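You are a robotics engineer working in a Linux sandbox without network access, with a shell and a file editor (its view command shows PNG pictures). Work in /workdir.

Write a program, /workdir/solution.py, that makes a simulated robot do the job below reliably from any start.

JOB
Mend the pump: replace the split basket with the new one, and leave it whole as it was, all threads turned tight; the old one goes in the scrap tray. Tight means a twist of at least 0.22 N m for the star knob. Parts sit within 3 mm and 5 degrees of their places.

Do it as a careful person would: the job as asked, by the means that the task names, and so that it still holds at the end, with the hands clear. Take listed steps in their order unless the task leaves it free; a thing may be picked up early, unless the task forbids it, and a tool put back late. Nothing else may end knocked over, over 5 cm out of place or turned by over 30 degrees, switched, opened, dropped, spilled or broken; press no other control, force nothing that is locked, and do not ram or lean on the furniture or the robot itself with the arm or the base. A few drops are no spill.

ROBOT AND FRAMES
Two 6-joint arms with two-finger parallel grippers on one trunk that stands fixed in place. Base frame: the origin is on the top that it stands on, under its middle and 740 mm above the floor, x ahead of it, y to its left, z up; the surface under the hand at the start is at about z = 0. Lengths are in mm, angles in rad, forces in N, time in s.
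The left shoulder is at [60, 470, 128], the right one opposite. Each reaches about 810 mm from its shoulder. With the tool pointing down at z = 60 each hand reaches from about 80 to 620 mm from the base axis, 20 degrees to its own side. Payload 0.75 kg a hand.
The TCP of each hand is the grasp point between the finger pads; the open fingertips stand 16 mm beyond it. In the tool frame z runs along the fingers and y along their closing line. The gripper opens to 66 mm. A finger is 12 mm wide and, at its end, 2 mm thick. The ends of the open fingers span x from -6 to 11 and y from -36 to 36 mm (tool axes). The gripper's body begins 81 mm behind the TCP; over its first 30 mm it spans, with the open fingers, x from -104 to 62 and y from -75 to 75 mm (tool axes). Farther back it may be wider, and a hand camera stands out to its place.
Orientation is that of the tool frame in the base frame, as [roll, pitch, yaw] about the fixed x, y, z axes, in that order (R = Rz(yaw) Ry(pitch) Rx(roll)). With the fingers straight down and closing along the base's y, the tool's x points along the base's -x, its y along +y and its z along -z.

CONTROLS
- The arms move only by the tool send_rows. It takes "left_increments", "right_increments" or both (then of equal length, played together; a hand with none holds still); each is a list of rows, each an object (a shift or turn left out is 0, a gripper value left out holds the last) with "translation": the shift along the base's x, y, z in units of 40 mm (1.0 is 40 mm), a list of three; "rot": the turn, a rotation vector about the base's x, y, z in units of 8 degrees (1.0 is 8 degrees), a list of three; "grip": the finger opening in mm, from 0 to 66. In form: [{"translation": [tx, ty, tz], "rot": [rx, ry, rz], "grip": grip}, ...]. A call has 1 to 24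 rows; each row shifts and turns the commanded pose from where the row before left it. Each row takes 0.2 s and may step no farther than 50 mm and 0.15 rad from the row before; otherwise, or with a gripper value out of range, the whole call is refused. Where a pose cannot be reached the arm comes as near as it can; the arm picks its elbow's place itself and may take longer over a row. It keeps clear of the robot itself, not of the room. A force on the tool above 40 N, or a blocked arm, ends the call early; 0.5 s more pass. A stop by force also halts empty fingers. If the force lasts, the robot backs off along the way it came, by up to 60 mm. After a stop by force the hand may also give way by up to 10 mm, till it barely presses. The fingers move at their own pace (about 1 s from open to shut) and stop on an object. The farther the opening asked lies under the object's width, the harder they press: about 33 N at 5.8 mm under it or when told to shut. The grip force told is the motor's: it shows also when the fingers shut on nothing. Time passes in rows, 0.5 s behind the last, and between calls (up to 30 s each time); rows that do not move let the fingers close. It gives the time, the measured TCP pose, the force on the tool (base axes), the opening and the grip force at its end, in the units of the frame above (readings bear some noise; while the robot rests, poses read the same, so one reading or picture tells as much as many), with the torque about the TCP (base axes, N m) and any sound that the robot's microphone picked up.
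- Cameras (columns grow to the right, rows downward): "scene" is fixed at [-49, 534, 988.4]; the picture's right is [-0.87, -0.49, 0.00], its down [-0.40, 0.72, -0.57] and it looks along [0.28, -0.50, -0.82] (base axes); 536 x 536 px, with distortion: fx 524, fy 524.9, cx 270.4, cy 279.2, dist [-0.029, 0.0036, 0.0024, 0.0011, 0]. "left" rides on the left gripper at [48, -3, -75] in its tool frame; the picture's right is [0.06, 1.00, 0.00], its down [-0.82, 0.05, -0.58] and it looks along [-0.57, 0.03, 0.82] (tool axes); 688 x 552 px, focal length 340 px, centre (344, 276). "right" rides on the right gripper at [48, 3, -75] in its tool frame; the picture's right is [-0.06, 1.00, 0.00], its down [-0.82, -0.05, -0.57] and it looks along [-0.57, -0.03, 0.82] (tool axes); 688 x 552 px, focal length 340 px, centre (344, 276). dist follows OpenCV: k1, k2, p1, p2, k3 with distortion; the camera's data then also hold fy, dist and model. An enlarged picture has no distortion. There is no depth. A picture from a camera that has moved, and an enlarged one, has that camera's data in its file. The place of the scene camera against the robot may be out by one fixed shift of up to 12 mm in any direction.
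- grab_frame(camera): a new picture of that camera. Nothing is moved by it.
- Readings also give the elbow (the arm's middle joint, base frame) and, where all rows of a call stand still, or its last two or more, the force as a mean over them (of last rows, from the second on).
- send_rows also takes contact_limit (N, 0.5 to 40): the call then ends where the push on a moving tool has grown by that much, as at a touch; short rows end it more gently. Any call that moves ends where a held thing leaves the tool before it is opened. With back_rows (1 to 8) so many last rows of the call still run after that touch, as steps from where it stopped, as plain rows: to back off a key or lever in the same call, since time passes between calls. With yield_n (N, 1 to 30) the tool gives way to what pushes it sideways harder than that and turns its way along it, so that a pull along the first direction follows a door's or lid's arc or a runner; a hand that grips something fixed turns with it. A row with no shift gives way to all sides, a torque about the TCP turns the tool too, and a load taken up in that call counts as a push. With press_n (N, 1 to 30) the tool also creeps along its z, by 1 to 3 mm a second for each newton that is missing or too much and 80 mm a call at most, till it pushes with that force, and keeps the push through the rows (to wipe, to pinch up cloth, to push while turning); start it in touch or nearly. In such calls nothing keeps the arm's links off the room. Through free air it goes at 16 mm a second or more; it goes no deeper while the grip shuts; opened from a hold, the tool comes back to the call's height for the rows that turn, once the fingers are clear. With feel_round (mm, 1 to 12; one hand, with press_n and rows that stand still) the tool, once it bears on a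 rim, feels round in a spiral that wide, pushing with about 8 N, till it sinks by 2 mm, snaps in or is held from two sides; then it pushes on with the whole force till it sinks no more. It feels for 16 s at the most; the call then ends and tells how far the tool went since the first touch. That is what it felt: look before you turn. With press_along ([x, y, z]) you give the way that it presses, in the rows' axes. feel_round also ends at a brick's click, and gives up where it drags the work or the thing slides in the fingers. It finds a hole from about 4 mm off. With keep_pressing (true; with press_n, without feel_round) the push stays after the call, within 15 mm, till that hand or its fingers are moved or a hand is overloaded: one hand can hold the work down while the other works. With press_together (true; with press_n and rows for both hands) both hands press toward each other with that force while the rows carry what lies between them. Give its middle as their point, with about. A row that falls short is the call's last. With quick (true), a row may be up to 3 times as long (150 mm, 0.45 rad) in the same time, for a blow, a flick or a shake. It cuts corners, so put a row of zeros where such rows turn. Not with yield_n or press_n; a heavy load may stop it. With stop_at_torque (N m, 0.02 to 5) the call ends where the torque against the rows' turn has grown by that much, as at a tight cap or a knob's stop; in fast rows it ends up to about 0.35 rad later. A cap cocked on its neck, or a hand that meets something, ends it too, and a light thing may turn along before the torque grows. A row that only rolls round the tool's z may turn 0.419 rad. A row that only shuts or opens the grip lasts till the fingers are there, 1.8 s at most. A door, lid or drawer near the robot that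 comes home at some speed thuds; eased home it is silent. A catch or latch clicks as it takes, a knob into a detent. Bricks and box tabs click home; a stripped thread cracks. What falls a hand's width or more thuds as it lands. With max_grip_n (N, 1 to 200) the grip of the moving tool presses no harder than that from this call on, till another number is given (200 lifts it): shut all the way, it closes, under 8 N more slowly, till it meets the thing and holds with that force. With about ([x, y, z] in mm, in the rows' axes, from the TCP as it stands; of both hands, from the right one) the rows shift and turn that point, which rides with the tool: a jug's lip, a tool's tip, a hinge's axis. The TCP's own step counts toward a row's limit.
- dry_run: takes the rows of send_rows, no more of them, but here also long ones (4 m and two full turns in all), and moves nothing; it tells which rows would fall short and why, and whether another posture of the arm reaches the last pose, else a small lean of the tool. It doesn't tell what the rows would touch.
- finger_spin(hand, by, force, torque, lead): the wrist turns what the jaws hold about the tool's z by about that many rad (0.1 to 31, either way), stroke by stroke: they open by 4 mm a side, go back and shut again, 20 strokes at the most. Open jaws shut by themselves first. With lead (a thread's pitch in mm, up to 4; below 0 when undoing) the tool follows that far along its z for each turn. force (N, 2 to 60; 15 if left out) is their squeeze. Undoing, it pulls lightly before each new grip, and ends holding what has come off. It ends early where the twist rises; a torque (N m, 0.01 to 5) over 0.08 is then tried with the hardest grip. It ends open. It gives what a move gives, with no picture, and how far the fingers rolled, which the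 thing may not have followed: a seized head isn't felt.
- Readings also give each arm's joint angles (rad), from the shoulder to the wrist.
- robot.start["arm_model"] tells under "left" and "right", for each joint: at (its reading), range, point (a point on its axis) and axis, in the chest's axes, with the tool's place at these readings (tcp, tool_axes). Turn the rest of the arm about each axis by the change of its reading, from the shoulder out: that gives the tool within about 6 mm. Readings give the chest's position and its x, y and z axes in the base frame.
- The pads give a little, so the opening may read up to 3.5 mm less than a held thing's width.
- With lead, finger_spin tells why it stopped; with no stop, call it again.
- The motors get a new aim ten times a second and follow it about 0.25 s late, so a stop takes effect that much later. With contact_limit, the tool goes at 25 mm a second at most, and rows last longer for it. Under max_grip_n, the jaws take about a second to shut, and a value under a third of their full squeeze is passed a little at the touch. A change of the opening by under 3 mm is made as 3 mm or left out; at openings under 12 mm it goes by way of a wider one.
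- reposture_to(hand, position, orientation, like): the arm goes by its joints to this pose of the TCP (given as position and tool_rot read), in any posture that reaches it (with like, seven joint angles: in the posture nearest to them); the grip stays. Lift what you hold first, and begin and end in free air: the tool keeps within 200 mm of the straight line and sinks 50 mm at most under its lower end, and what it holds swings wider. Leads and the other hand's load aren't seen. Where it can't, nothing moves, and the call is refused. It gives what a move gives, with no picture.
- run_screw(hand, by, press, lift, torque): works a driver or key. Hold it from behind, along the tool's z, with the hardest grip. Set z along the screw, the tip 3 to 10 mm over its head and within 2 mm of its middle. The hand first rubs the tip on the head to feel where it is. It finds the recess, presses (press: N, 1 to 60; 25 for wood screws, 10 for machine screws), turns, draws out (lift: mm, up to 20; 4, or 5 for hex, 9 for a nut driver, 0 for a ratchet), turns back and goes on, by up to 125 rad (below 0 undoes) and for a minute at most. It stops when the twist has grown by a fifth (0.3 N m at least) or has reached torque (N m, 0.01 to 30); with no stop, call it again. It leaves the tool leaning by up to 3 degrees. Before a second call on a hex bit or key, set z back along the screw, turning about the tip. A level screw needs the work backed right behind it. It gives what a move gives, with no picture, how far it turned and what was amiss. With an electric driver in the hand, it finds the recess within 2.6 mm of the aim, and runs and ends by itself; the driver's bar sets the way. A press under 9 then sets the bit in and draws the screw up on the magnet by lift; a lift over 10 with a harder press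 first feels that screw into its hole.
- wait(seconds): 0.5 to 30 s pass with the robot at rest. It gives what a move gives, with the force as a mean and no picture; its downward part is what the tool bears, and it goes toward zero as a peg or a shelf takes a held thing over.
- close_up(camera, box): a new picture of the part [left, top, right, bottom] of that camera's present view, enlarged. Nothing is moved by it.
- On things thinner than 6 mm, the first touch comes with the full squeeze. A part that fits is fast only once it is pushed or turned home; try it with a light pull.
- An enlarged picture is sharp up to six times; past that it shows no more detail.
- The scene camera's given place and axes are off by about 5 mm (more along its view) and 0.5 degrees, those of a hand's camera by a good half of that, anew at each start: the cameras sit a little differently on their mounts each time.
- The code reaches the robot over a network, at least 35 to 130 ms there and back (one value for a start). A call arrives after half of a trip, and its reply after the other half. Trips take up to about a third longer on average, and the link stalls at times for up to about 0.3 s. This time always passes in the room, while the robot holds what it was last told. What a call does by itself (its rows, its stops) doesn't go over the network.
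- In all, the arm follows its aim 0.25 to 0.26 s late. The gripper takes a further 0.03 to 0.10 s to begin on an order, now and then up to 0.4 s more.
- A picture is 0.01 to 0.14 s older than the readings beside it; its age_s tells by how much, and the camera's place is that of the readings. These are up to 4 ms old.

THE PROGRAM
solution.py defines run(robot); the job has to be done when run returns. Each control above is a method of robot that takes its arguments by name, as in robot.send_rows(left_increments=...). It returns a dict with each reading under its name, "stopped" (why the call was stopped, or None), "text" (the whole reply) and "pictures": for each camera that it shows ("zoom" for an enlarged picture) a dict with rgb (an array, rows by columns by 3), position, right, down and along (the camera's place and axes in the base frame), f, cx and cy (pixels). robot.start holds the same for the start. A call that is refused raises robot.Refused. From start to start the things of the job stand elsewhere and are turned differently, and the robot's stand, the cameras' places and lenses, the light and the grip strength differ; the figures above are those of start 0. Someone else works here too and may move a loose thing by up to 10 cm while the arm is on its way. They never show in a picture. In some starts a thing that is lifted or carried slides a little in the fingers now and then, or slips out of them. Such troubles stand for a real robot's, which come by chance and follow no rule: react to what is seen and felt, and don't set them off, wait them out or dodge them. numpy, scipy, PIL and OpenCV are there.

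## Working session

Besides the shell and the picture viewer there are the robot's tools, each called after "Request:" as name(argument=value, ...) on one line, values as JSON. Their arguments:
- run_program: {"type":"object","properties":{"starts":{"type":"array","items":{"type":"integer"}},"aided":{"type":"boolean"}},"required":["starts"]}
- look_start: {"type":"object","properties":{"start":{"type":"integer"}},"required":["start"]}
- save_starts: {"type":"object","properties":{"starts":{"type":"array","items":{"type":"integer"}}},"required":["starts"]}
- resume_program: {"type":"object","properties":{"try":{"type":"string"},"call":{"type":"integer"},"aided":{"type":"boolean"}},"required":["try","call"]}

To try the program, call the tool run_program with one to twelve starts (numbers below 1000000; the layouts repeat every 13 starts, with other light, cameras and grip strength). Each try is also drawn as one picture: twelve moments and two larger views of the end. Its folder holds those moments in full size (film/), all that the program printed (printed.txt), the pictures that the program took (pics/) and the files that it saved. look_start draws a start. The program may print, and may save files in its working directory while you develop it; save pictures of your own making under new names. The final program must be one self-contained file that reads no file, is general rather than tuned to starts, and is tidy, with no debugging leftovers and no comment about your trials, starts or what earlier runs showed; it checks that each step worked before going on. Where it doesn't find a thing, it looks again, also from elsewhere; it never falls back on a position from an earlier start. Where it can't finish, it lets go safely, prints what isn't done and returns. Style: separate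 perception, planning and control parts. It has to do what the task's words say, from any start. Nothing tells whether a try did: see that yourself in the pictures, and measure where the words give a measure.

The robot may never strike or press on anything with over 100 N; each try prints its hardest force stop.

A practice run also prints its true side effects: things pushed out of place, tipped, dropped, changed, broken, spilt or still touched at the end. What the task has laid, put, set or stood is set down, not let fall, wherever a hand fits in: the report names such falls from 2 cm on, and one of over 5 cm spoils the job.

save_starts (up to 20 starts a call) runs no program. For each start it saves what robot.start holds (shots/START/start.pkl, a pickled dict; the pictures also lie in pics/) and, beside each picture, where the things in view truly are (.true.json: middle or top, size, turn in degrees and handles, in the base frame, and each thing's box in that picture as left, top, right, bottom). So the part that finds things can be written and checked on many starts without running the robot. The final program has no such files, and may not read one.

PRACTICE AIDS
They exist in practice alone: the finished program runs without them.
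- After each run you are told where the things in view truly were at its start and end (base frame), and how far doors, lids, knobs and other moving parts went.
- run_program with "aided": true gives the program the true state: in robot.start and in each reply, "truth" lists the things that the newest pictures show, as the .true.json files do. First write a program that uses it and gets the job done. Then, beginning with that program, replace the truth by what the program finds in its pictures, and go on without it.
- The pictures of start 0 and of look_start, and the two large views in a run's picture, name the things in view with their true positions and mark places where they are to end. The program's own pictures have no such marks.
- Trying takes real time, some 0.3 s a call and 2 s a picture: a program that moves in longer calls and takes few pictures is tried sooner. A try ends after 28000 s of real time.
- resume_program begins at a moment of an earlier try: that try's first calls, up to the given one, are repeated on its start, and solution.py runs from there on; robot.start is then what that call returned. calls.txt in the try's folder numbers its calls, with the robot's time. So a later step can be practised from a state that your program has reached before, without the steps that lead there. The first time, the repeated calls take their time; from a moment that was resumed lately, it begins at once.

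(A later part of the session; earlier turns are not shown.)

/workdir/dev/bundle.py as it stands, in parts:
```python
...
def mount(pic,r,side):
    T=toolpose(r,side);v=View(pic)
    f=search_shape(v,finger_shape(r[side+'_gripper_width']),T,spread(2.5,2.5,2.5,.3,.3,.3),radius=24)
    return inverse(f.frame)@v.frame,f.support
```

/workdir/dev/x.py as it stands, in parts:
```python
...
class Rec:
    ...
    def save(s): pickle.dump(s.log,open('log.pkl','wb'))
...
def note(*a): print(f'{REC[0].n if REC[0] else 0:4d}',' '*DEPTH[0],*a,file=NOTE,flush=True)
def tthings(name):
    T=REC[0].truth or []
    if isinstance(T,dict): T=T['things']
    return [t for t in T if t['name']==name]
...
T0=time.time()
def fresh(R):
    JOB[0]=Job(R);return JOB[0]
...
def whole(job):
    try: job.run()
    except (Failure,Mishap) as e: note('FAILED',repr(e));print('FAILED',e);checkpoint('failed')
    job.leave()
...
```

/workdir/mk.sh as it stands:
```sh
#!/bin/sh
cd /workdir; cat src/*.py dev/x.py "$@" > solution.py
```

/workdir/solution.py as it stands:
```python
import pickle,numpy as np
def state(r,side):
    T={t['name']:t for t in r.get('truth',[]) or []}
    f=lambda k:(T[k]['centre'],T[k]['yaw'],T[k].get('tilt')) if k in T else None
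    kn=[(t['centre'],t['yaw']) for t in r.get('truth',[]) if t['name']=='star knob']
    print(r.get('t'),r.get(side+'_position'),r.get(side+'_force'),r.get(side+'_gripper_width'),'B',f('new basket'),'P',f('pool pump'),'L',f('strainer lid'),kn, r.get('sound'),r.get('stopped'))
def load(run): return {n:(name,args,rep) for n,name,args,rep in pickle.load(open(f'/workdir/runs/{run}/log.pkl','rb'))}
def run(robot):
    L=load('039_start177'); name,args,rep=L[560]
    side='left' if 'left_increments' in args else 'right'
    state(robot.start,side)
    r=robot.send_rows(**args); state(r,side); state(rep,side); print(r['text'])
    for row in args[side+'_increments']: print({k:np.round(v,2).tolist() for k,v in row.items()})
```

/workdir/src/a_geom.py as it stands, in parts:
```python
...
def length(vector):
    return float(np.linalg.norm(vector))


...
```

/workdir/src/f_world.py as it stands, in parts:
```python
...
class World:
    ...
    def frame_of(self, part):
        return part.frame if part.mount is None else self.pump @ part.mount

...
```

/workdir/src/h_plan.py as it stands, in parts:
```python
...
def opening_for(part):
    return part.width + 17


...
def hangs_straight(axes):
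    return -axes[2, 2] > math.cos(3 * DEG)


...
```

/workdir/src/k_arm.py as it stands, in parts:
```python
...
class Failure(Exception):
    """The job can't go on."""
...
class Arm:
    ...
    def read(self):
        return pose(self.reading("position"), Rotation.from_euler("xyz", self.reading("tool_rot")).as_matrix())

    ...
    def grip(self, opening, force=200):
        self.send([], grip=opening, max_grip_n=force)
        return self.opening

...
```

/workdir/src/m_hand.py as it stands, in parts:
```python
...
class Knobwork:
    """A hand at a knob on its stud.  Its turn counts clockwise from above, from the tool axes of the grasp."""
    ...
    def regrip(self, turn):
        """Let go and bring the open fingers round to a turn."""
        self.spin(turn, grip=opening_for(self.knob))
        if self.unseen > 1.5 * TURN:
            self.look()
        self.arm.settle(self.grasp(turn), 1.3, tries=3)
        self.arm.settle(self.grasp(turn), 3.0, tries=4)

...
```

```bash
cd /workdir && cat src/h_plan.py
```

```text
# =============================================================================
# Planning: holds, places and routes.  A hold is a part's pose in the tool's frame.
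# =============================================================================

APPROACH = 35.0     # the straight way into a grasp, along the fingers
MARGIN = 25.0       # what the hand keeps clear of things by, where it can
LEAST_GAP, TIGHTEST_GAP = 10.0, 4.0
SPACING, LEAST_SPACING = 28.0, 14.0     # between things on the table
LEAST_EASE = 0.3
LEAST_SWING = 45 * DEG
CAMERA = np.array([48.0, 0.0, -75.0])   # about where it sits, in the tool's frame
ANYWHERE, SEAT, TRAY_PLACE = "table", "seat", "tray"


@lru_cache
def hand_points(opening):
    """Points on the fingers, the gripper's body and the wrist, in the tool's frame."""
    shape = box((-30, -75, -125), (30, 75, -81)) + box((-104, -35, -135), (70, 35, -81)) + cylinder(42, -230, -125)
    shape += box((35, -25, -81), (70, 25, -62))
    for low_x, high_x, thick, low_z, high_z in ((-6, 11, 4, 4, 16), (-15, 16, 17, -20, 4), (-29, 21, 36, -81, -20)):
        shape += box((low_x, opening / 2, low_z), (high_x, opening / 2 + thick, high_z))
        shape += box((low_x, -opening / 2 - thick, low_z), (high_x, -opening / 2, high_z))
    return shape.skin(26)


def opening_for(part):
    return part.width + 17


def pad_of(kind):
    """The point of the tool that takes a part's handle; a knob's is on the wrist's axis."""
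    return np.array([0.0 if kind is STAR_KNOB else 2.5, 0.0, kind.depth])


def grasp_of(kind, frame, axes):
    """The tool pose, with these axes, that takes a part at frame by its handle."""
    return pose(transform(frame, UP * kind.handle) - axes @ pad_of(kind), axes)


def hold_for(kind, heading, tilt):
    return inverse(grasp_of(kind, np.eye(4), pointing(heading, tilt)))


def usual_holds(part, outward, on_pump):
    """Holds on a standing part; outward is the heading, in its frame, away from the arm."""
    on_stud = on_pump and part.kind is STAR_KNOB
    turns = (0,) if on_stud else (0, -30, 30, -60, 60, -90, 90)
    headings = (0.0, math.pi) if part.flat else [outward + turn * DEG for turn in turns]
    tilts = range(0, 41, 2 if on_stud else 4)
    return [hold_for(part.kind, heading, tilt * DEG) for heading in headings for tilt in tilts]


def lowest(kind, frame):
    return transform(frame, kind.whole.skin(8))[:, 2].min()


def drawn_back(part, frame, holds):
    """Holds on a fallen part, each as deep as the hand stays clear of the part and of what it lies on."""
    hand, floor = hand_points(opening_for(part)), lowest(part.kind, frame)
    for deepest in holds:
        depths = [shifted(deepest, UP * back) for back in range(0, 15 - part.kind.depth, 3)]
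        yield from [hold for hold in depths if transform(frame @ inverse(hold), hand)[:, 2].min() > floor + 1.5
                    and part.kind.whole.gap(within(hold, hand)).min() > 0][:1]


def rescue_holds(part, frame):
    """Holds from all round on the handle of a fallen part."""
    steps = int(np.clip(lean_of(frame) / DEG + 24, 40, 176) / 8)
    headings = (0.0, math.pi) if part.flat else bearing(-frame[2, :3]) + np.arange(12) * TURN / 12
    offsets = (0, -32, 32, -64, 64) if part.kind is CLAMP_BAR else (0,)
    return drawn_back(part, frame, [hold_for(part.kind, heading, step * 8 * DEG) @ pose((offset, 0, 0))
                                    for heading, step, offset in product(headings, range(-steps, steps + 1), offsets)])


def pinches(part, frame):
    """Holds that serve only to shift a fallen part: any way across a knob, or on the rim of a lying basket."""
    tools = []
    if part.kind is STAR_KNOB:
        turns = [pointing(heading * DEG, tilt * DEG) for heading in range(0, 360, 15) for tilt in range(-48, 49, 8)]
        tools = [pose(transform(frame, part.kind.middle) - axes @ pad_of(part.kind), axes) for axes in turns]
    elif part.rolls:
        for turn, roll in product(range(-24, 25, 8), (-90, 90)):
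            rim = frame @ upright(0, 0, 98, bearing(frame[2, :3]) + turn * DEG)
            tools.append(rim @ pose((61, 0, 0), turn_y(-90 * DEG) @ turn_z(roll * DEG)))
    return drawn_back(part, frame, [inverse(tool) @ frame for tool in tools])


def tilt_of(hold):
    """How far the fingers lean from the held part's axis."""
    return math.acos(np.clip(-hold[2, 2], -1, 1))


def stance(kind, hold):
    """How a held part meets the table at the origin: upright, or leaning as far as it takes to keep the hand up."""
    body, behind = hand_points(kind.width), upright(0, 0, 0, -bearing(-hold[2, :3]))
    for lean in range(0, 121, 4):
        frame = inverse(behind) @ kind.resting(-lean) @ behind if lean else np.eye(4)
        if transform(frame @ inverse(hold), body[body[:, 2] < -30])[:, 2].min() > LEAST_GAP + 2:
            break
    return frame


def backed(tool, distance=APPROACH):
    return shifted(tool, -distance * tool[:3, 2])


def level_axes(tool):
    """Upright axes with y under the fingers' closing line."""
    return turn_z(bearing(tool[:3, 1]) - TURN / 4)


def hangs_straight(axes):
    return -axes[2, 2] > math.cos(3 * DEG)


def lift_for(part, on_pump):
    """How far a part goes straight up from its place before it is free."""
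    if not on_pump:
        return 60.0 if part.kind is STRAINER_BASKET else 40.0
    return (RIM_Z + 28 if part.kind is STRAINER_BASKET else STUD_TOP + 13) - part.seat[2, 3]


@dataclass
class Carry:
    """A way to take a part: with which arm, how held, to which goal, and to which spot if it is to change hands."""
    cost: float
    side: str
    hold: np.ndarray
    goal: str
    relay: np.ndarray = None


class Planner:
    def __init__(self, world, chains):
        self.world, self.chains, self.spacing = world, chains, SPACING
        self.rescue_gap = LEAST_GAP     # what the hand keeps clear of things by at a fallen part

    # --- single poses ---

    def rest_pose(self, side, swing=0.0, radius=240.0):
        """Up and out of the way, swung by so much toward the middle."""
        shoulder = self.chains[side].shoulder
        heading = -math.copysign(swing, shoulder[1])
        return pose(shoulder * (1, 1, 0) + turn_z(heading) @ (radius, 0, 345), pointing(heading, 5 * DEG))

    def gaps(self, side, q, cloud, obstacles):
        """How far the forearm, and a cloud of points, stay off the obstacles and off the unknown areas."""
        forearm = self.chains[side].forearm(q)
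        return np.array([min(gap(cloud).min(), gap(forearm).min() - ARM_RADIUS)
                         for gap in (obstacles.gap, self.world.table.clearance)])

    def look_poses(self, side, point, distance):
        """Poses from which the hand's camera sees point past the fingers, from about that far, best first."""
        chain, things = self.chains[side], self.world.things()
        heading, obstacles, hidden = bearing(point - chain.shoulder), things + NO_GO, []
        ray = np.array([-math.sin(15 * DEG), 0, math.cos(15 * DEG)])
        halo = np.array([(0, 0, 0), (1, 0, 0), (-1, 0, 0), (0, 1, 0), (0, -1, 0)]) * (25 if point[2] < RIM_Z else 0)
        for turn, farther in product((0, 90, -90, 150, -150), (0, 50, 100, 160, -50)):
            for tilt in range(0, 61, 5):
                axes = pointing(heading + turn * DEG, tilt * DEG)
                tool = pose(point - axes @ (CAMERA + (distance + farther) * ray), axes)
                cloud = transform(tool, hand_points(OPEN))
                if chain.ease(tool) > 0.6 and self.gaps(side, chain.angles(tool), cloud, obstacles).min() > MARGIN:
                    share = things.hides(transform(tool, CAMERA), point + (halo - 45 * ray) @ axes.T).mean()
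                    if share:
                        hidden.append((share, tool))
                    else:
                        yield tool
                    break
        yield from (tool for _, tool in sorted(hidden, key=lambda option: option[0]))

    def raised(self, side, tool, rise):
        """The tool pose so much higher, leaning outward as far as its reach demands, or None."""
        chain = self.chains[side]
        axis = np.cross(tool[:3, 3] - chain.shoulder, UP)
        for lean in range(0, 31, 5):
            higher = nudge(np.r_[UP * rise, axis / length(axis) * lean * DEG], tool[:3, 3]) @ tool
            if chain.ease(higher) > LEAST_EASE:
                return higher
        return None

    def swing(self, side, frame, axes):
        """How far the tool can turn either way, from these axes, about a knob on its stud."""
        if hangs_straight(axes):
            return 2.6
        top = levelled(frame, KNOB_Z + THREAD)
        for turn in range(80, 0, -5):
            ends = [grasp_of(STAR_KNOB, top, turn_z(s * turn * DEG) @ axes) for s in (-1, 1)]
            if all(self.chains[side].ease(end) > 0.55 for end in ends):
                return turn * DEG
        return 0.0

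    # --- holds and places ---

    def strain(self, side, part, frame, hold, on_pump, obstacles):
        """How awkward it is to have a part so held at frame, or None; less need be spared once it is in the hand."""
        chain, tool, held = self.chains[side], frame @ inverse(hold), self.world.frame_of(part) is None
        ease = min(chain.ease(t) for t in (tool, shifted(tool, UP * lift_for(part, on_pump)), backed(tool)))
        if ease < (0 if held else LEAST_EASE):
            return None
        if on_pump and part.kind is STAR_KNOB and not held and self.swing(side, frame, tool[:3, :3]) < LEAST_SWING:
            return None
        hand = hand_points(opening_for(part))
        points, tips, q = transform(tool, hand), hand[:, 2] >= -30, chain.angles(tool)
        gap, leeway = self.gaps(side, q, points[~tips], obstacles)
        gap = min(gap, obstacles.gap(points[tips]).min() + LEAST_GAP * part.fallen, points[~tips, 2].min(),
                  PUMP.gap(within(self.world.pump, points[~tips])).min())
        if gap < (TIGHTEST_GAP if held else self.rescue_gap if part.fallen else LEAST_GAP):
            return None
        hard_to_retake = held and not on_pump and (gap < LEAST_GAP + 4 or ease < LEAST_EASE)
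        return (14 * (1 - ease) + 3 * abs(q[5]) + 6 * abs(q[3]) + max(0.0, MARGIN - gap) + max(0.0, MARGIN - leeway)
                + 60 * hard_to_retake)

    def obstacles_for(self, part, on_pump):
        """What the whole hand has to keep clear of at a part; on the pump, the fingertips may come near that."""
        return NO_GO + (self.world.loose([part]) if on_pump else self.world.things(part))

    def holds(self, side, part, frame, on_pump, on_fallen=rescue_holds):
        """The holds in which an arm can take a part at frame, as (cost, hold), best first."""
        obstacles, outward = self.obstacles_for(part, on_pump), bearing(frame[:3, 3] - self.chains[side].shoulder)
        found = []
        for hold in on_fallen(part, frame) if part.fallen else usual_holds(part, outward - yaw_of(frame), on_pump):
            strain = self.strain(side, part, frame, hold, on_pump, obstacles)
            if strain is not None:
                tilt = max(tilt_of(hold), tilt_of(frame @ inverse(hold))) / DEG
                offset = length(transform(hold, UP * part.kind.handle) - pad_of(part.kind))
                found.append((strain + tilt * (2 if part.kind is STAR_KNOB else 0.7) + 0.4 * offset, hold))
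        return sorted(found, key=lambda option: option[0])

    def facing(self, side, position, hold, turns):
        """Frames at position in which the hand points outward, but for the turns (degrees)."""
        outward = bearing(position - self.chains[side].shoulder) - bearing(-hold[0, :3])
        return [upright(*position, outward + turn * DEG) for turn in turns]

    def spots(self, side, part):
        """Bare places on the table for a part, as (cost, position), its berth and then the best first."""
        world, radius = self.world, np.abs(part.kind.shape.edges[:, :2]).max()
        reach = 0.5 * radius if part.kind is CLAMP_BAR else radius
        places = world.table.grid[::5, ::5].reshape(-1, 3)
        room = np.minimum(world.table.room(places), world.taken(part).gap(places + UP * 10) - 15) - reach
        out = np.linalg.norm((places - self.chains[side].shoulder)[:, :2], axis=1)
        excess = [(70 - room) / 2.5, (120 - places[:, 0]) / 8, (places[:, 0] - world.table.front - 40) / 5,
                  (np.abs(places[:, 1]) - 430) / 12, (130 - ROBOT.gap(places + UP * 150)) / 4,
                  (130 - world.table.clearance(places)) / 4]
        from_pump = np.linalg.norm(places - world.pump[:3, 3], axis=1)
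        cost = np.abs(out - 360) / 12 + from_pump / 60 + np.maximum(excess, 0).sum(0)
        order = [i for i in np.argsort(cost) if room[i] > self.spacing - 14 and 190 < out[i] < 640]
        return ([] if part.berth is None else [(0.0, part.berth[:3, 3])]) + [(cost[i], places[i]) for i in order]

    def with_room(self, part, frames):
        """Those of the frames, all at one spot, at which a part stands on bare table, clear of everything else."""
        skin = part.kind.shape.skin() * (1, 1, 0)
        points = np.array([transform(frame, skin) for frame in frames])
        kept = part.berth is not None and length((frames[0] - part.berth)[:2, 3]) < 1
        free = self.world.taken(part).gap(points + UP * 10).min(1) > (LEAST_SPACING if kept else self.spacing)
        free &= self.world.table.room(points).min(1) > (4 if kept else 12)
        return [frame for frame, is_free in zip(frames, free) if is_free]

    def places(self, side, part, hold, goal):
        """Where a held part can go, as (cost, frame), best first."""
        world, kind = self.world, part.kind
        obstacles = self.obstacles_for(part, goal == SEAT)
        if goal == SEAT:
            seat = world.pump @ part.seat
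            if kind is STAR_KNOB:
                groups = [[(0.0, frame) for frame in self.facing(side, seat[:3, 3], hold, (0,))]]
            else:
                turns, cost = ((0, 180), 4.0) if kind.flat else (range(0, 360, 30), 25.0)
                groups = [[(cost if turn else 0.0, seat @ upright(0, 0, 0, turn * DEG)) for turn in turns]]
        elif goal == TRAY_PLACE:
            groups = [[(abs(x) + abs(y), frame) for x in (0, -12, 12) for y in (0, -12, 12) for frame in
                       self.facing(side, transform(world.tray.frame, (x, y, TRAY_FLOOR)), hold, range(-90, 91, 30))]]
        else:
            if world.old.mount is not None:
                obstacles += BASKET.placed(world.tray.frame)
            standing = stance(kind, hold)
            groups = ([(cost, frame @ standing) for frame in
                       self.with_room(part, self.facing(side, spot, hold, range(-90, 91, 30)))]
                      for cost, spot in self.spots(side, part)[:150])
        found = []
        for group in groups:
            strains = [(cost, frame, self.strain(side, part, frame, hold, goal == SEAT, obstacles))
                       for cost, frame in group]
            found += [(cost + strain, frame) for cost, frame, strain in strains if strain is not None]
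            if len(found) > 25:
                break
        return sorted(found, key=lambda option: option[0])

    def direct(self, part, frame, on_pump, goal, sides):
        """The best way to bring a part from frame to goal in one hold, or None."""
        best, most = None, 2 if goal == ANYWHERE and not part.fallen else None
        for side in sides:
            for cost, hold in self.holds(side, part, frame, on_pump)[:most]:
                if best is not None and cost >= best.cost:
                    break
                places = self.places(side, part, hold, goal)
                if places:
                    total = cost + places[0][0] * (0.5 if goal == ANYWHERE else 1.0)
                    if best is None or total < best.cost:
                        best = Carry(total, side, hold, goal)
        return best

    def carry(self, part, goal):
        """The best way to bring a part to goal, or None; one that has fallen or changes hands goes by the table."""
        frame, on_pump, goal = self.world.frame_of(part), part.mount is not None, ANYWHERE if part.fallen else goal
        best = self.direct(part, frame, on_pump, goal, self.chains)
        if best is None and part.fallen:
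            ways = (way for side in self.chains for way in self.relays(part, frame, False, side, side, goal))
            return next(ways, None)
        if goal == ANYWHERE or (best is not None and best.cost < 55):
            return best
        end = self.world.pump @ part.seat if goal == SEAT else self.world.tray.frame
        for second in self.chains:
            if self.direct(part, end, goal == SEAT, goal, [second]) is None:
                continue
            for first in self.chains:
                for relay in islice(self.relays(part, frame, on_pump, first, second, goal), 6):
                    if best is None or relay.cost < best.cost:
                        best = relay
                    if relay.cost < 70:
                        break
        return best

    def relays(self, part, frame, on_pump, first, second, goal):
        """Ways for one arm to bring a part to a spot from which the second can take it to goal."""
        holds, obstacles = self.holds(first, part, frame, on_pump, pinches)[:8], self.obstacles_for(part, False)
        foot = transform(frame, part.kind.middle) * (1, 1, 0) + UP * lowest(part.kind, frame)
        attitude = shifted(frame, -foot) if part.fallen else np.eye(4)
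        shoulders = np.array([self.chains[side].shoulder for side in (first, second)])
        spots = sorted(self.spots(first, part), key=lambda s: s[0] / 4 + max(400, *map(length, s[1] - shoulders)) / 10)
        for _, spot in spots[:40 if holds else 0]:
            for place in self.with_room(part, [upright(*spot, turn * DEG) for turn in range(0, 360, 30)]):
                place = place @ attitude
                strains = [(cost, hold, self.strain(first, part, place, hold, False, obstacles))
                           for cost, hold in holds]
                ways = [(cost + strain, hold) for cost, hold, strain in strains if strain is not None]
                onward = self.direct(part, place, False, goal, [second]) if ways else None
                if onward is not None:
                    cost, hold = min(ways, key=lambda way: way[0])
                    yield Carry(30 + max(cost, onward.cost), first, hold, ANYWHERE, place)
                    break

    def keep_berths(self):
        """Keep places on the table for what changes hands or comes off; tells whether there is room for all."""
        world = self.world
        for part in world.parts:
            part.berth = None
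        parked = [(part, ANYWHERE) for part in [world.lid, world.bar] + world.knobs]
        for part, goal in [(world.old, TRAY_PLACE), (world.new, SEAT)] + parked:
            way = self.carry(part, goal)
            if way is None:
                return False
            part.berth = self.places(way.side, part, way.hold, goal)[0][1] if goal == ANYWHERE else way.relay
        return True

    # --- routes ---

    def route(self, side, start, goal, points, obstacles):
        """Tool poses between which the arm can go by its joints from start to goal, or None.

        points are those of the hand and its load, in the tool's frame.
        """
        chain = self.chains[side]

        def gaps(q):
            """From the known things and from the unknown areas; and where the tool is."""
            tool = chain.tool(q)
            cloud = transform(tool, points)
            room = self.gaps(side, q, cloud, obstacles)
            return np.minimum(room, (min(cloud[:, 2].min() + 8, chain.elbow_room(q)), np.inf)), tool[:3, 3]

        nodes = [start, goal]
        for end in (start, goal):
            nodes += [self.raised(side, end, rise) for rise in (40, 90, 150, 220, 300) if end[2, 3] + rise < 520]
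            for rise in (0, 70):
                nodes += [self.raised(side, shifted(end, turn_z(turn * DEG) @ (100, 0, 0)), rise)
                          for turn in range(0, 360, 45)]
        nodes = [node for node in nodes if node is not None]
        postures = np.array([chain.angles(node) for node in nodes])
        ends = [gaps(q) for q in postures[:2]]

        def toll(q):
            """What it costs to pass through a posture that comes near things."""
            room, place = gaps(q)
            near_ends = [at_end - (1.5, 6) + 0.3 * length(place - end) for at_end, end in ends]
            due = np.min([(MARGIN, MARGIN)] + near_ends, axis=0)
            return np.inf if room[0] < min(due[0], LEAST_GAP) else np.maximum(due - room, 0) @ (300, 150)

        lengths = np.linalg.norm((postures[:, None] - postures) * [400, 450, 350, 100, 150, 30], axis=-1) + 60
        costs, checked = lengths + [toll(q) for q in postures], set()
        while True:
            before = dijkstra(costs, indices=0, return_predecessors=True)[1]
            if before[1] < 0:
                return None
            order = [1]
            while order[0] != 0:
                order.insert(0, before[order[0]])
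            legs = [leg for leg in zip(order, order[1:]) if leg not in checked]
            if not legs:
                return [nodes[i] for i in order[1:]]
            a, b = legs[0]
            costs[a, b] += max(map(toll, np.linspace(postures[a], postures[b], 3 + int(lengths[a, b] / 22))[1:-1]))
            checked.add((a, b))
```

```bash
cd /workdir && cat src/*.py > solution.py && cmp solution.py bak/solution_045.py && ls runs/047_start257 runs/047_start257/film; ls runs/047_start257/pics | head -5; ls runs/047_start257/pics | grep -v -E 'png|_(left|right|scene).json' | head; cat runs/047_start25[789]/printed.txt runs/047_start266/printed.txt; python3 - <<'E'
import glob
from PIL import Image
fs=[]
for s in (257,258,259,266):
    p=sorted(glob.glob(f'/workdir/runs/047_start{s}/pics/*_scene.png'))
    print(s,len(p),[x.split('/')[-1][:3] for x in p])
E
```

```text
runs/047_start257:
calls.txt
film
film.png
pics
printed.txt
solution.py

runs/047_start257/film:
00_0s.png
01_38s.png
02_105s.png
03_174s.png
04_367s.png
05_514s.png
06_620s.png
07_722s.png
08_885s.png
09_1094s.png
10_1342s.png
11_1357s.png
000_left.json
000_left.png
000_right.json
000_right.png
000_scene.json
While bringing the new basket to the seat: the new basket is not where it was.
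While bringing the new basket to the seat: the new basket is not where it was.
While bringing the new basket to the seat: the new basket is not where it was.
While bringing the new basket to the seat: the new basket is not where it was.
257 31 ['000', '012', '022', '023', '026', '031', '034', '037', '040', '042', '156', '170', '213', '226', '241', '254', '270', '283', '304', '320', '336', '349', '367', '380', '397', '416', '436', '452', '555', '570', '657']
258 33 ['000', '011', '021', '022', '028', '035', '038', '041', '044', '046', '103', '116', '167', '180', '199', '212', '231', '244', '266', '277', '294', '310', '327', '341', '360', '374', '391', '408', '429', '443', '513', '530', '622']
259 33 ['000', '011', '021', '022', '027', '032', '035', '038', '041', '043', '098', '112', '161', '173', '189', '202', '222', '235', '252', '267', '283', '297', '308', '324', '345', '360', '376', '394', '416', '431', '500', '515', '599']
266 31 ['000', '012', '022', '023', '026', '031', '034', '037', '040', '042', '159', '171', '216', '229', '245', '259', '273', '286', '307', '322', '338', '353', '372', '386', '399', '413', '438', '453', '569', '584', '667']
```

```bash
cd /workdir && python3 - <<'E'
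import glob
from PIL import Image,ImageDraw
pick={257:['000','283','304','657'],258:['000','294','310','622'],259:['000','283','297','599'],266:['000','286','307','667']}
W=Image.new('RGB',(4*400,4*400))
for r,(s,ns) in enumerate(pick.items()):
    for c,n in enumerate(ns):
        im=Image.open(f'runs/047_start{s}/pics/{n}_scene.png').convert('RGB').resize((400,400),Image.LANCZOS)
        ImageDraw.Draw(im).text((4,4),f'{s} {n}',fill=(255,0,0))
        W.paste(im,(c*400,r*400))
W.save('/tmp/m3.png')
E
```

```text
(no output)
```

View /tmp/m3.png

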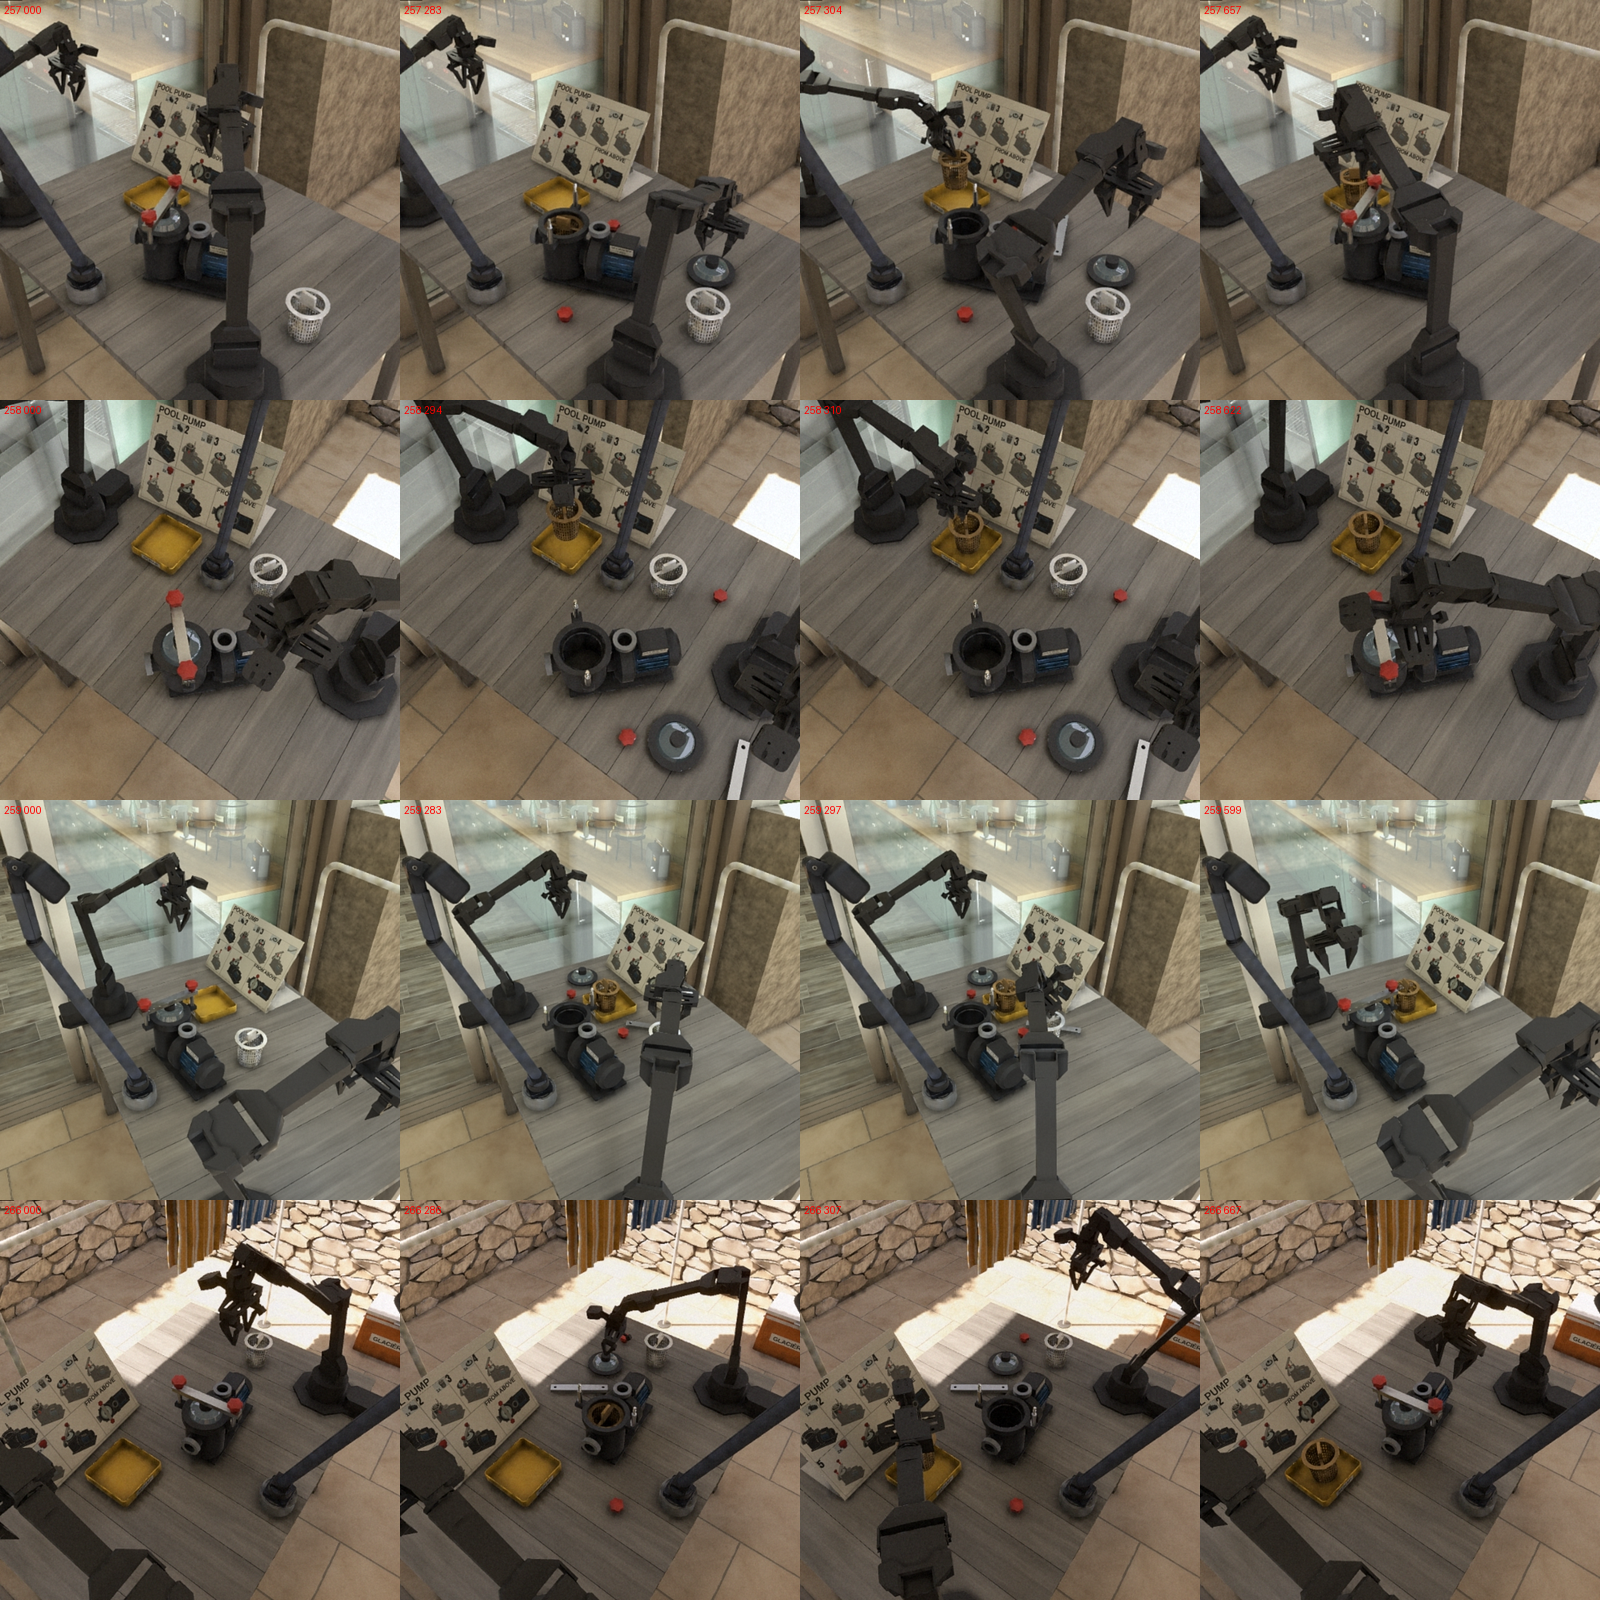

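```bash
cd /workdir && python3 - <<'E'
import glob
from PIL import Image,ImageDraw
rng={257:(320,349),258:(310,341),259:(267,308),266:(322,353)}
W=Image.new('RGB',(7*275,4*220))
for r,(s,(a,b)) in enumerate(rng.items()):
    fs=[f for f in sorted(glob.glob(f'runs/047_start{s}/pics/*.png')) if a<=int(f.split('/')[-1][:3])<=b]
    print(s,[f.split('/')[-1][:-4] for f in fs])
    fs=[f for f in fs if 'scene' not in f]
    for c,f in enumerate(fs[:7]):
        im=Image.open(f).convert('RGB').resize((275,220),Image.LANCZOS)
        ImageDraw.Draw(im).text((4,4),f'{s} {f.split("/")[-1][:-4]}',fill=(255,0,0))
        W.paste(im,(c*275,r*220))
W.save('/tmp/m3.png')
E
```

```text
257 ['320_scene', '323_right', '325_right', '328_right', '332_right', '335_right', '336_scene', '338_right', '340_right', '343_right', '347_right', '349_scene']
258 ['310_scene', '314_left', '316_left', '319_left', '324_left', '326_left', '327_scene', '329_left', '331_left', '334_left', '339_left', '341_scene']
259 ['267_scene', '270_right', '272_right', '275_right', '279_right', '282_right', '283_scene', '285_right', '287_right', '290_right', '295_right', '297_scene', '298_right', '307_right', '308_scene']
266 ['322_scene', '325_right', '327_right', '330_right', '334_right', '337_right', '338_scene', '340_right', '342_right', '345_right', '350_right', '353_scene']
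```

View /tmp/m3.png

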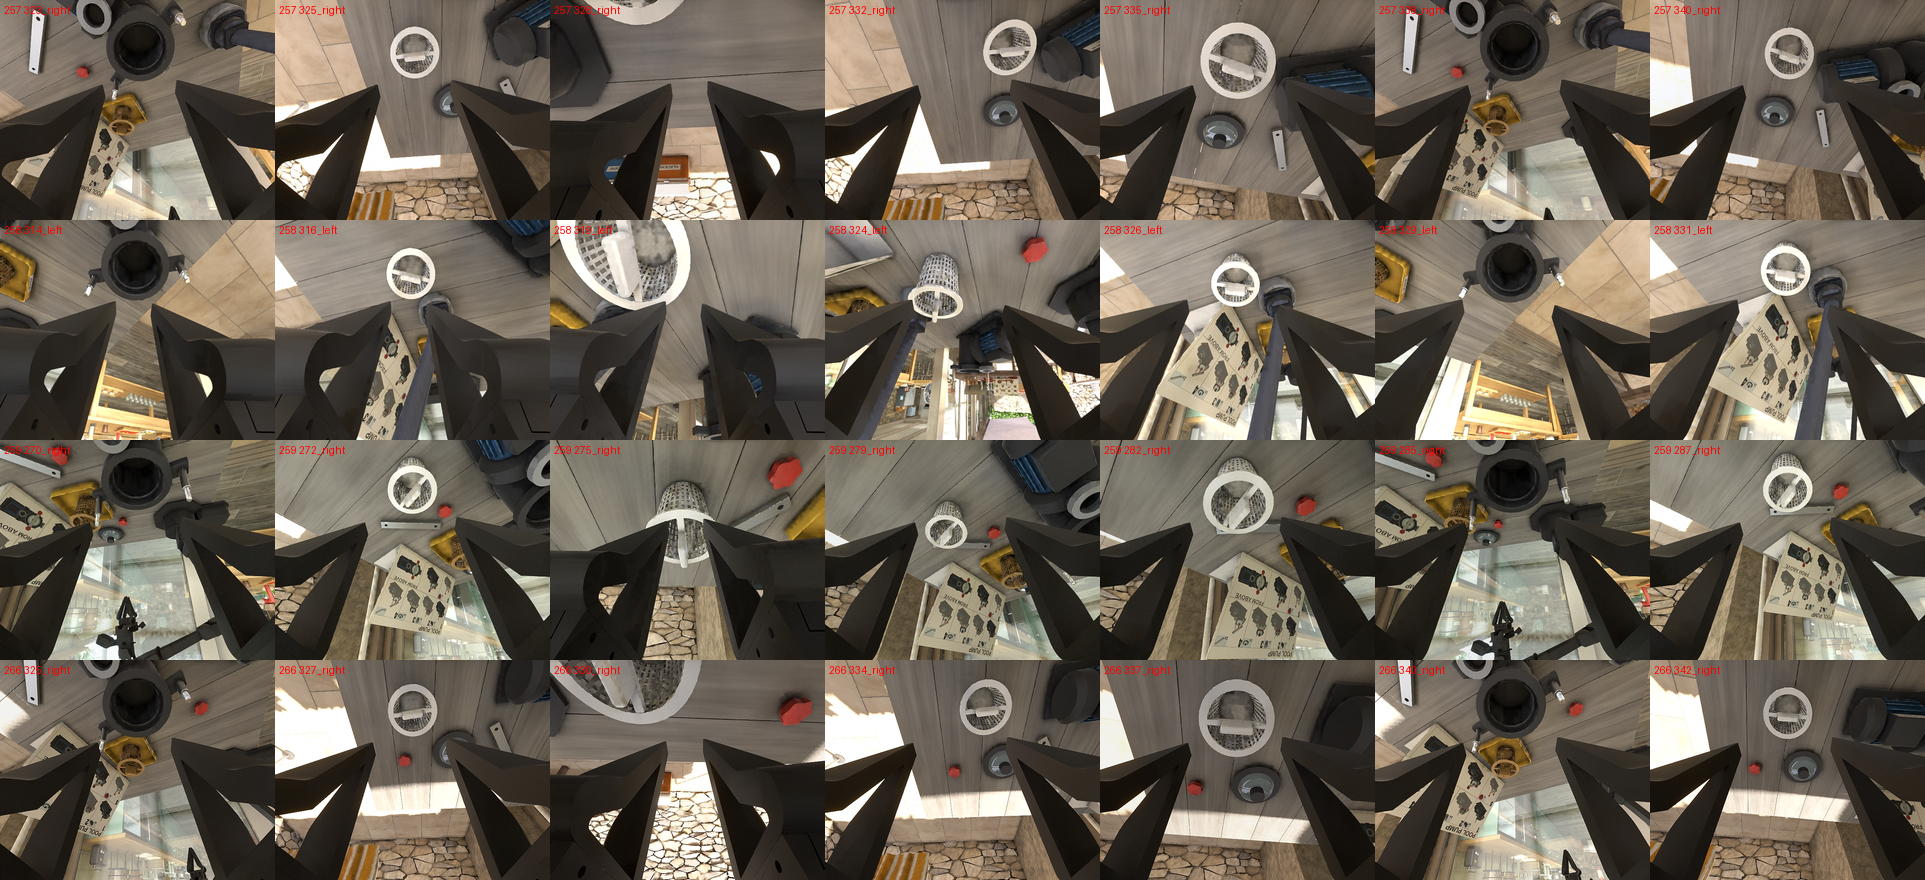

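```bash
cd /workdir && cat > dev/spin1.py <<'E'
import random
CAP=3900
def screw(s):
    if hangs_straight(s.axes): raise Failure('dev: straight')
    def stroke(sign,force):
        s.regrip(-sign*s.swing); s.stroke(sign*s.swing,force,TIGHT)
    while s.knob.mount[2,3]>KNOB_Z+THREAD-2.0: stroke(1,LIGHT)
    while time.time()-T0<CAP:
        conds=['8','3','hold'];random.shuffle(conds)
        for c in conds:
            note('COND',c)
            try:
                if c=='hold':
                    for _ in range(3):
                        s.regrip(0.0); s.arm.grip(0,LIGHT); s.arm.robot.wait(seconds=12)
                    s.arm.grip(opening_for(s.knob))
                else:
                    for sign in (1,1,1,-1,-1,-1): stroke(sign,int(c))
                    s.arm.grip(opening_for(s.knob))
            except Mishap as e: note('mishap',e); s.arm.grip(opening_for(s.knob)); s.unseen=math.inf
            note('COND -')
            s.unseen=math.inf
            k=min((t for t in tthings('star knob')),key=lambda t:length(np.array(t['centre'])-s.world.frame_of(s.knob)[:3,3]),default=None)
            if k and k['centre'][2]>=243: stroke(1,LIGHT)
            elif k and k['centre'][2]<=239: stroke(-1,LIGHT)
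    s.arm.grip(opening_for(s.knob))
    raise Failure('dev: done')
Knobwork.screw=screw
def main(R):
    job=fresh(R)
    whole(job)
    raise SystemExit if False else Failure('dev end')
E
./mk.sh dev/spin1.py && python3 -c "import ast;ast.parse(open('/workdir/solution.py').read())" && python3 -c "print([(s,s%13) for s in (267,268,270,273,275,276,277,278,279,280,281,283)])"
```

```text
[(267, 7), (268, 8), (270, 10), (273, 0), (275, 2), (276, 3), (277, 4), (278, 5), (279, 6), (280, 7), (281, 8), (283, 10)]
```

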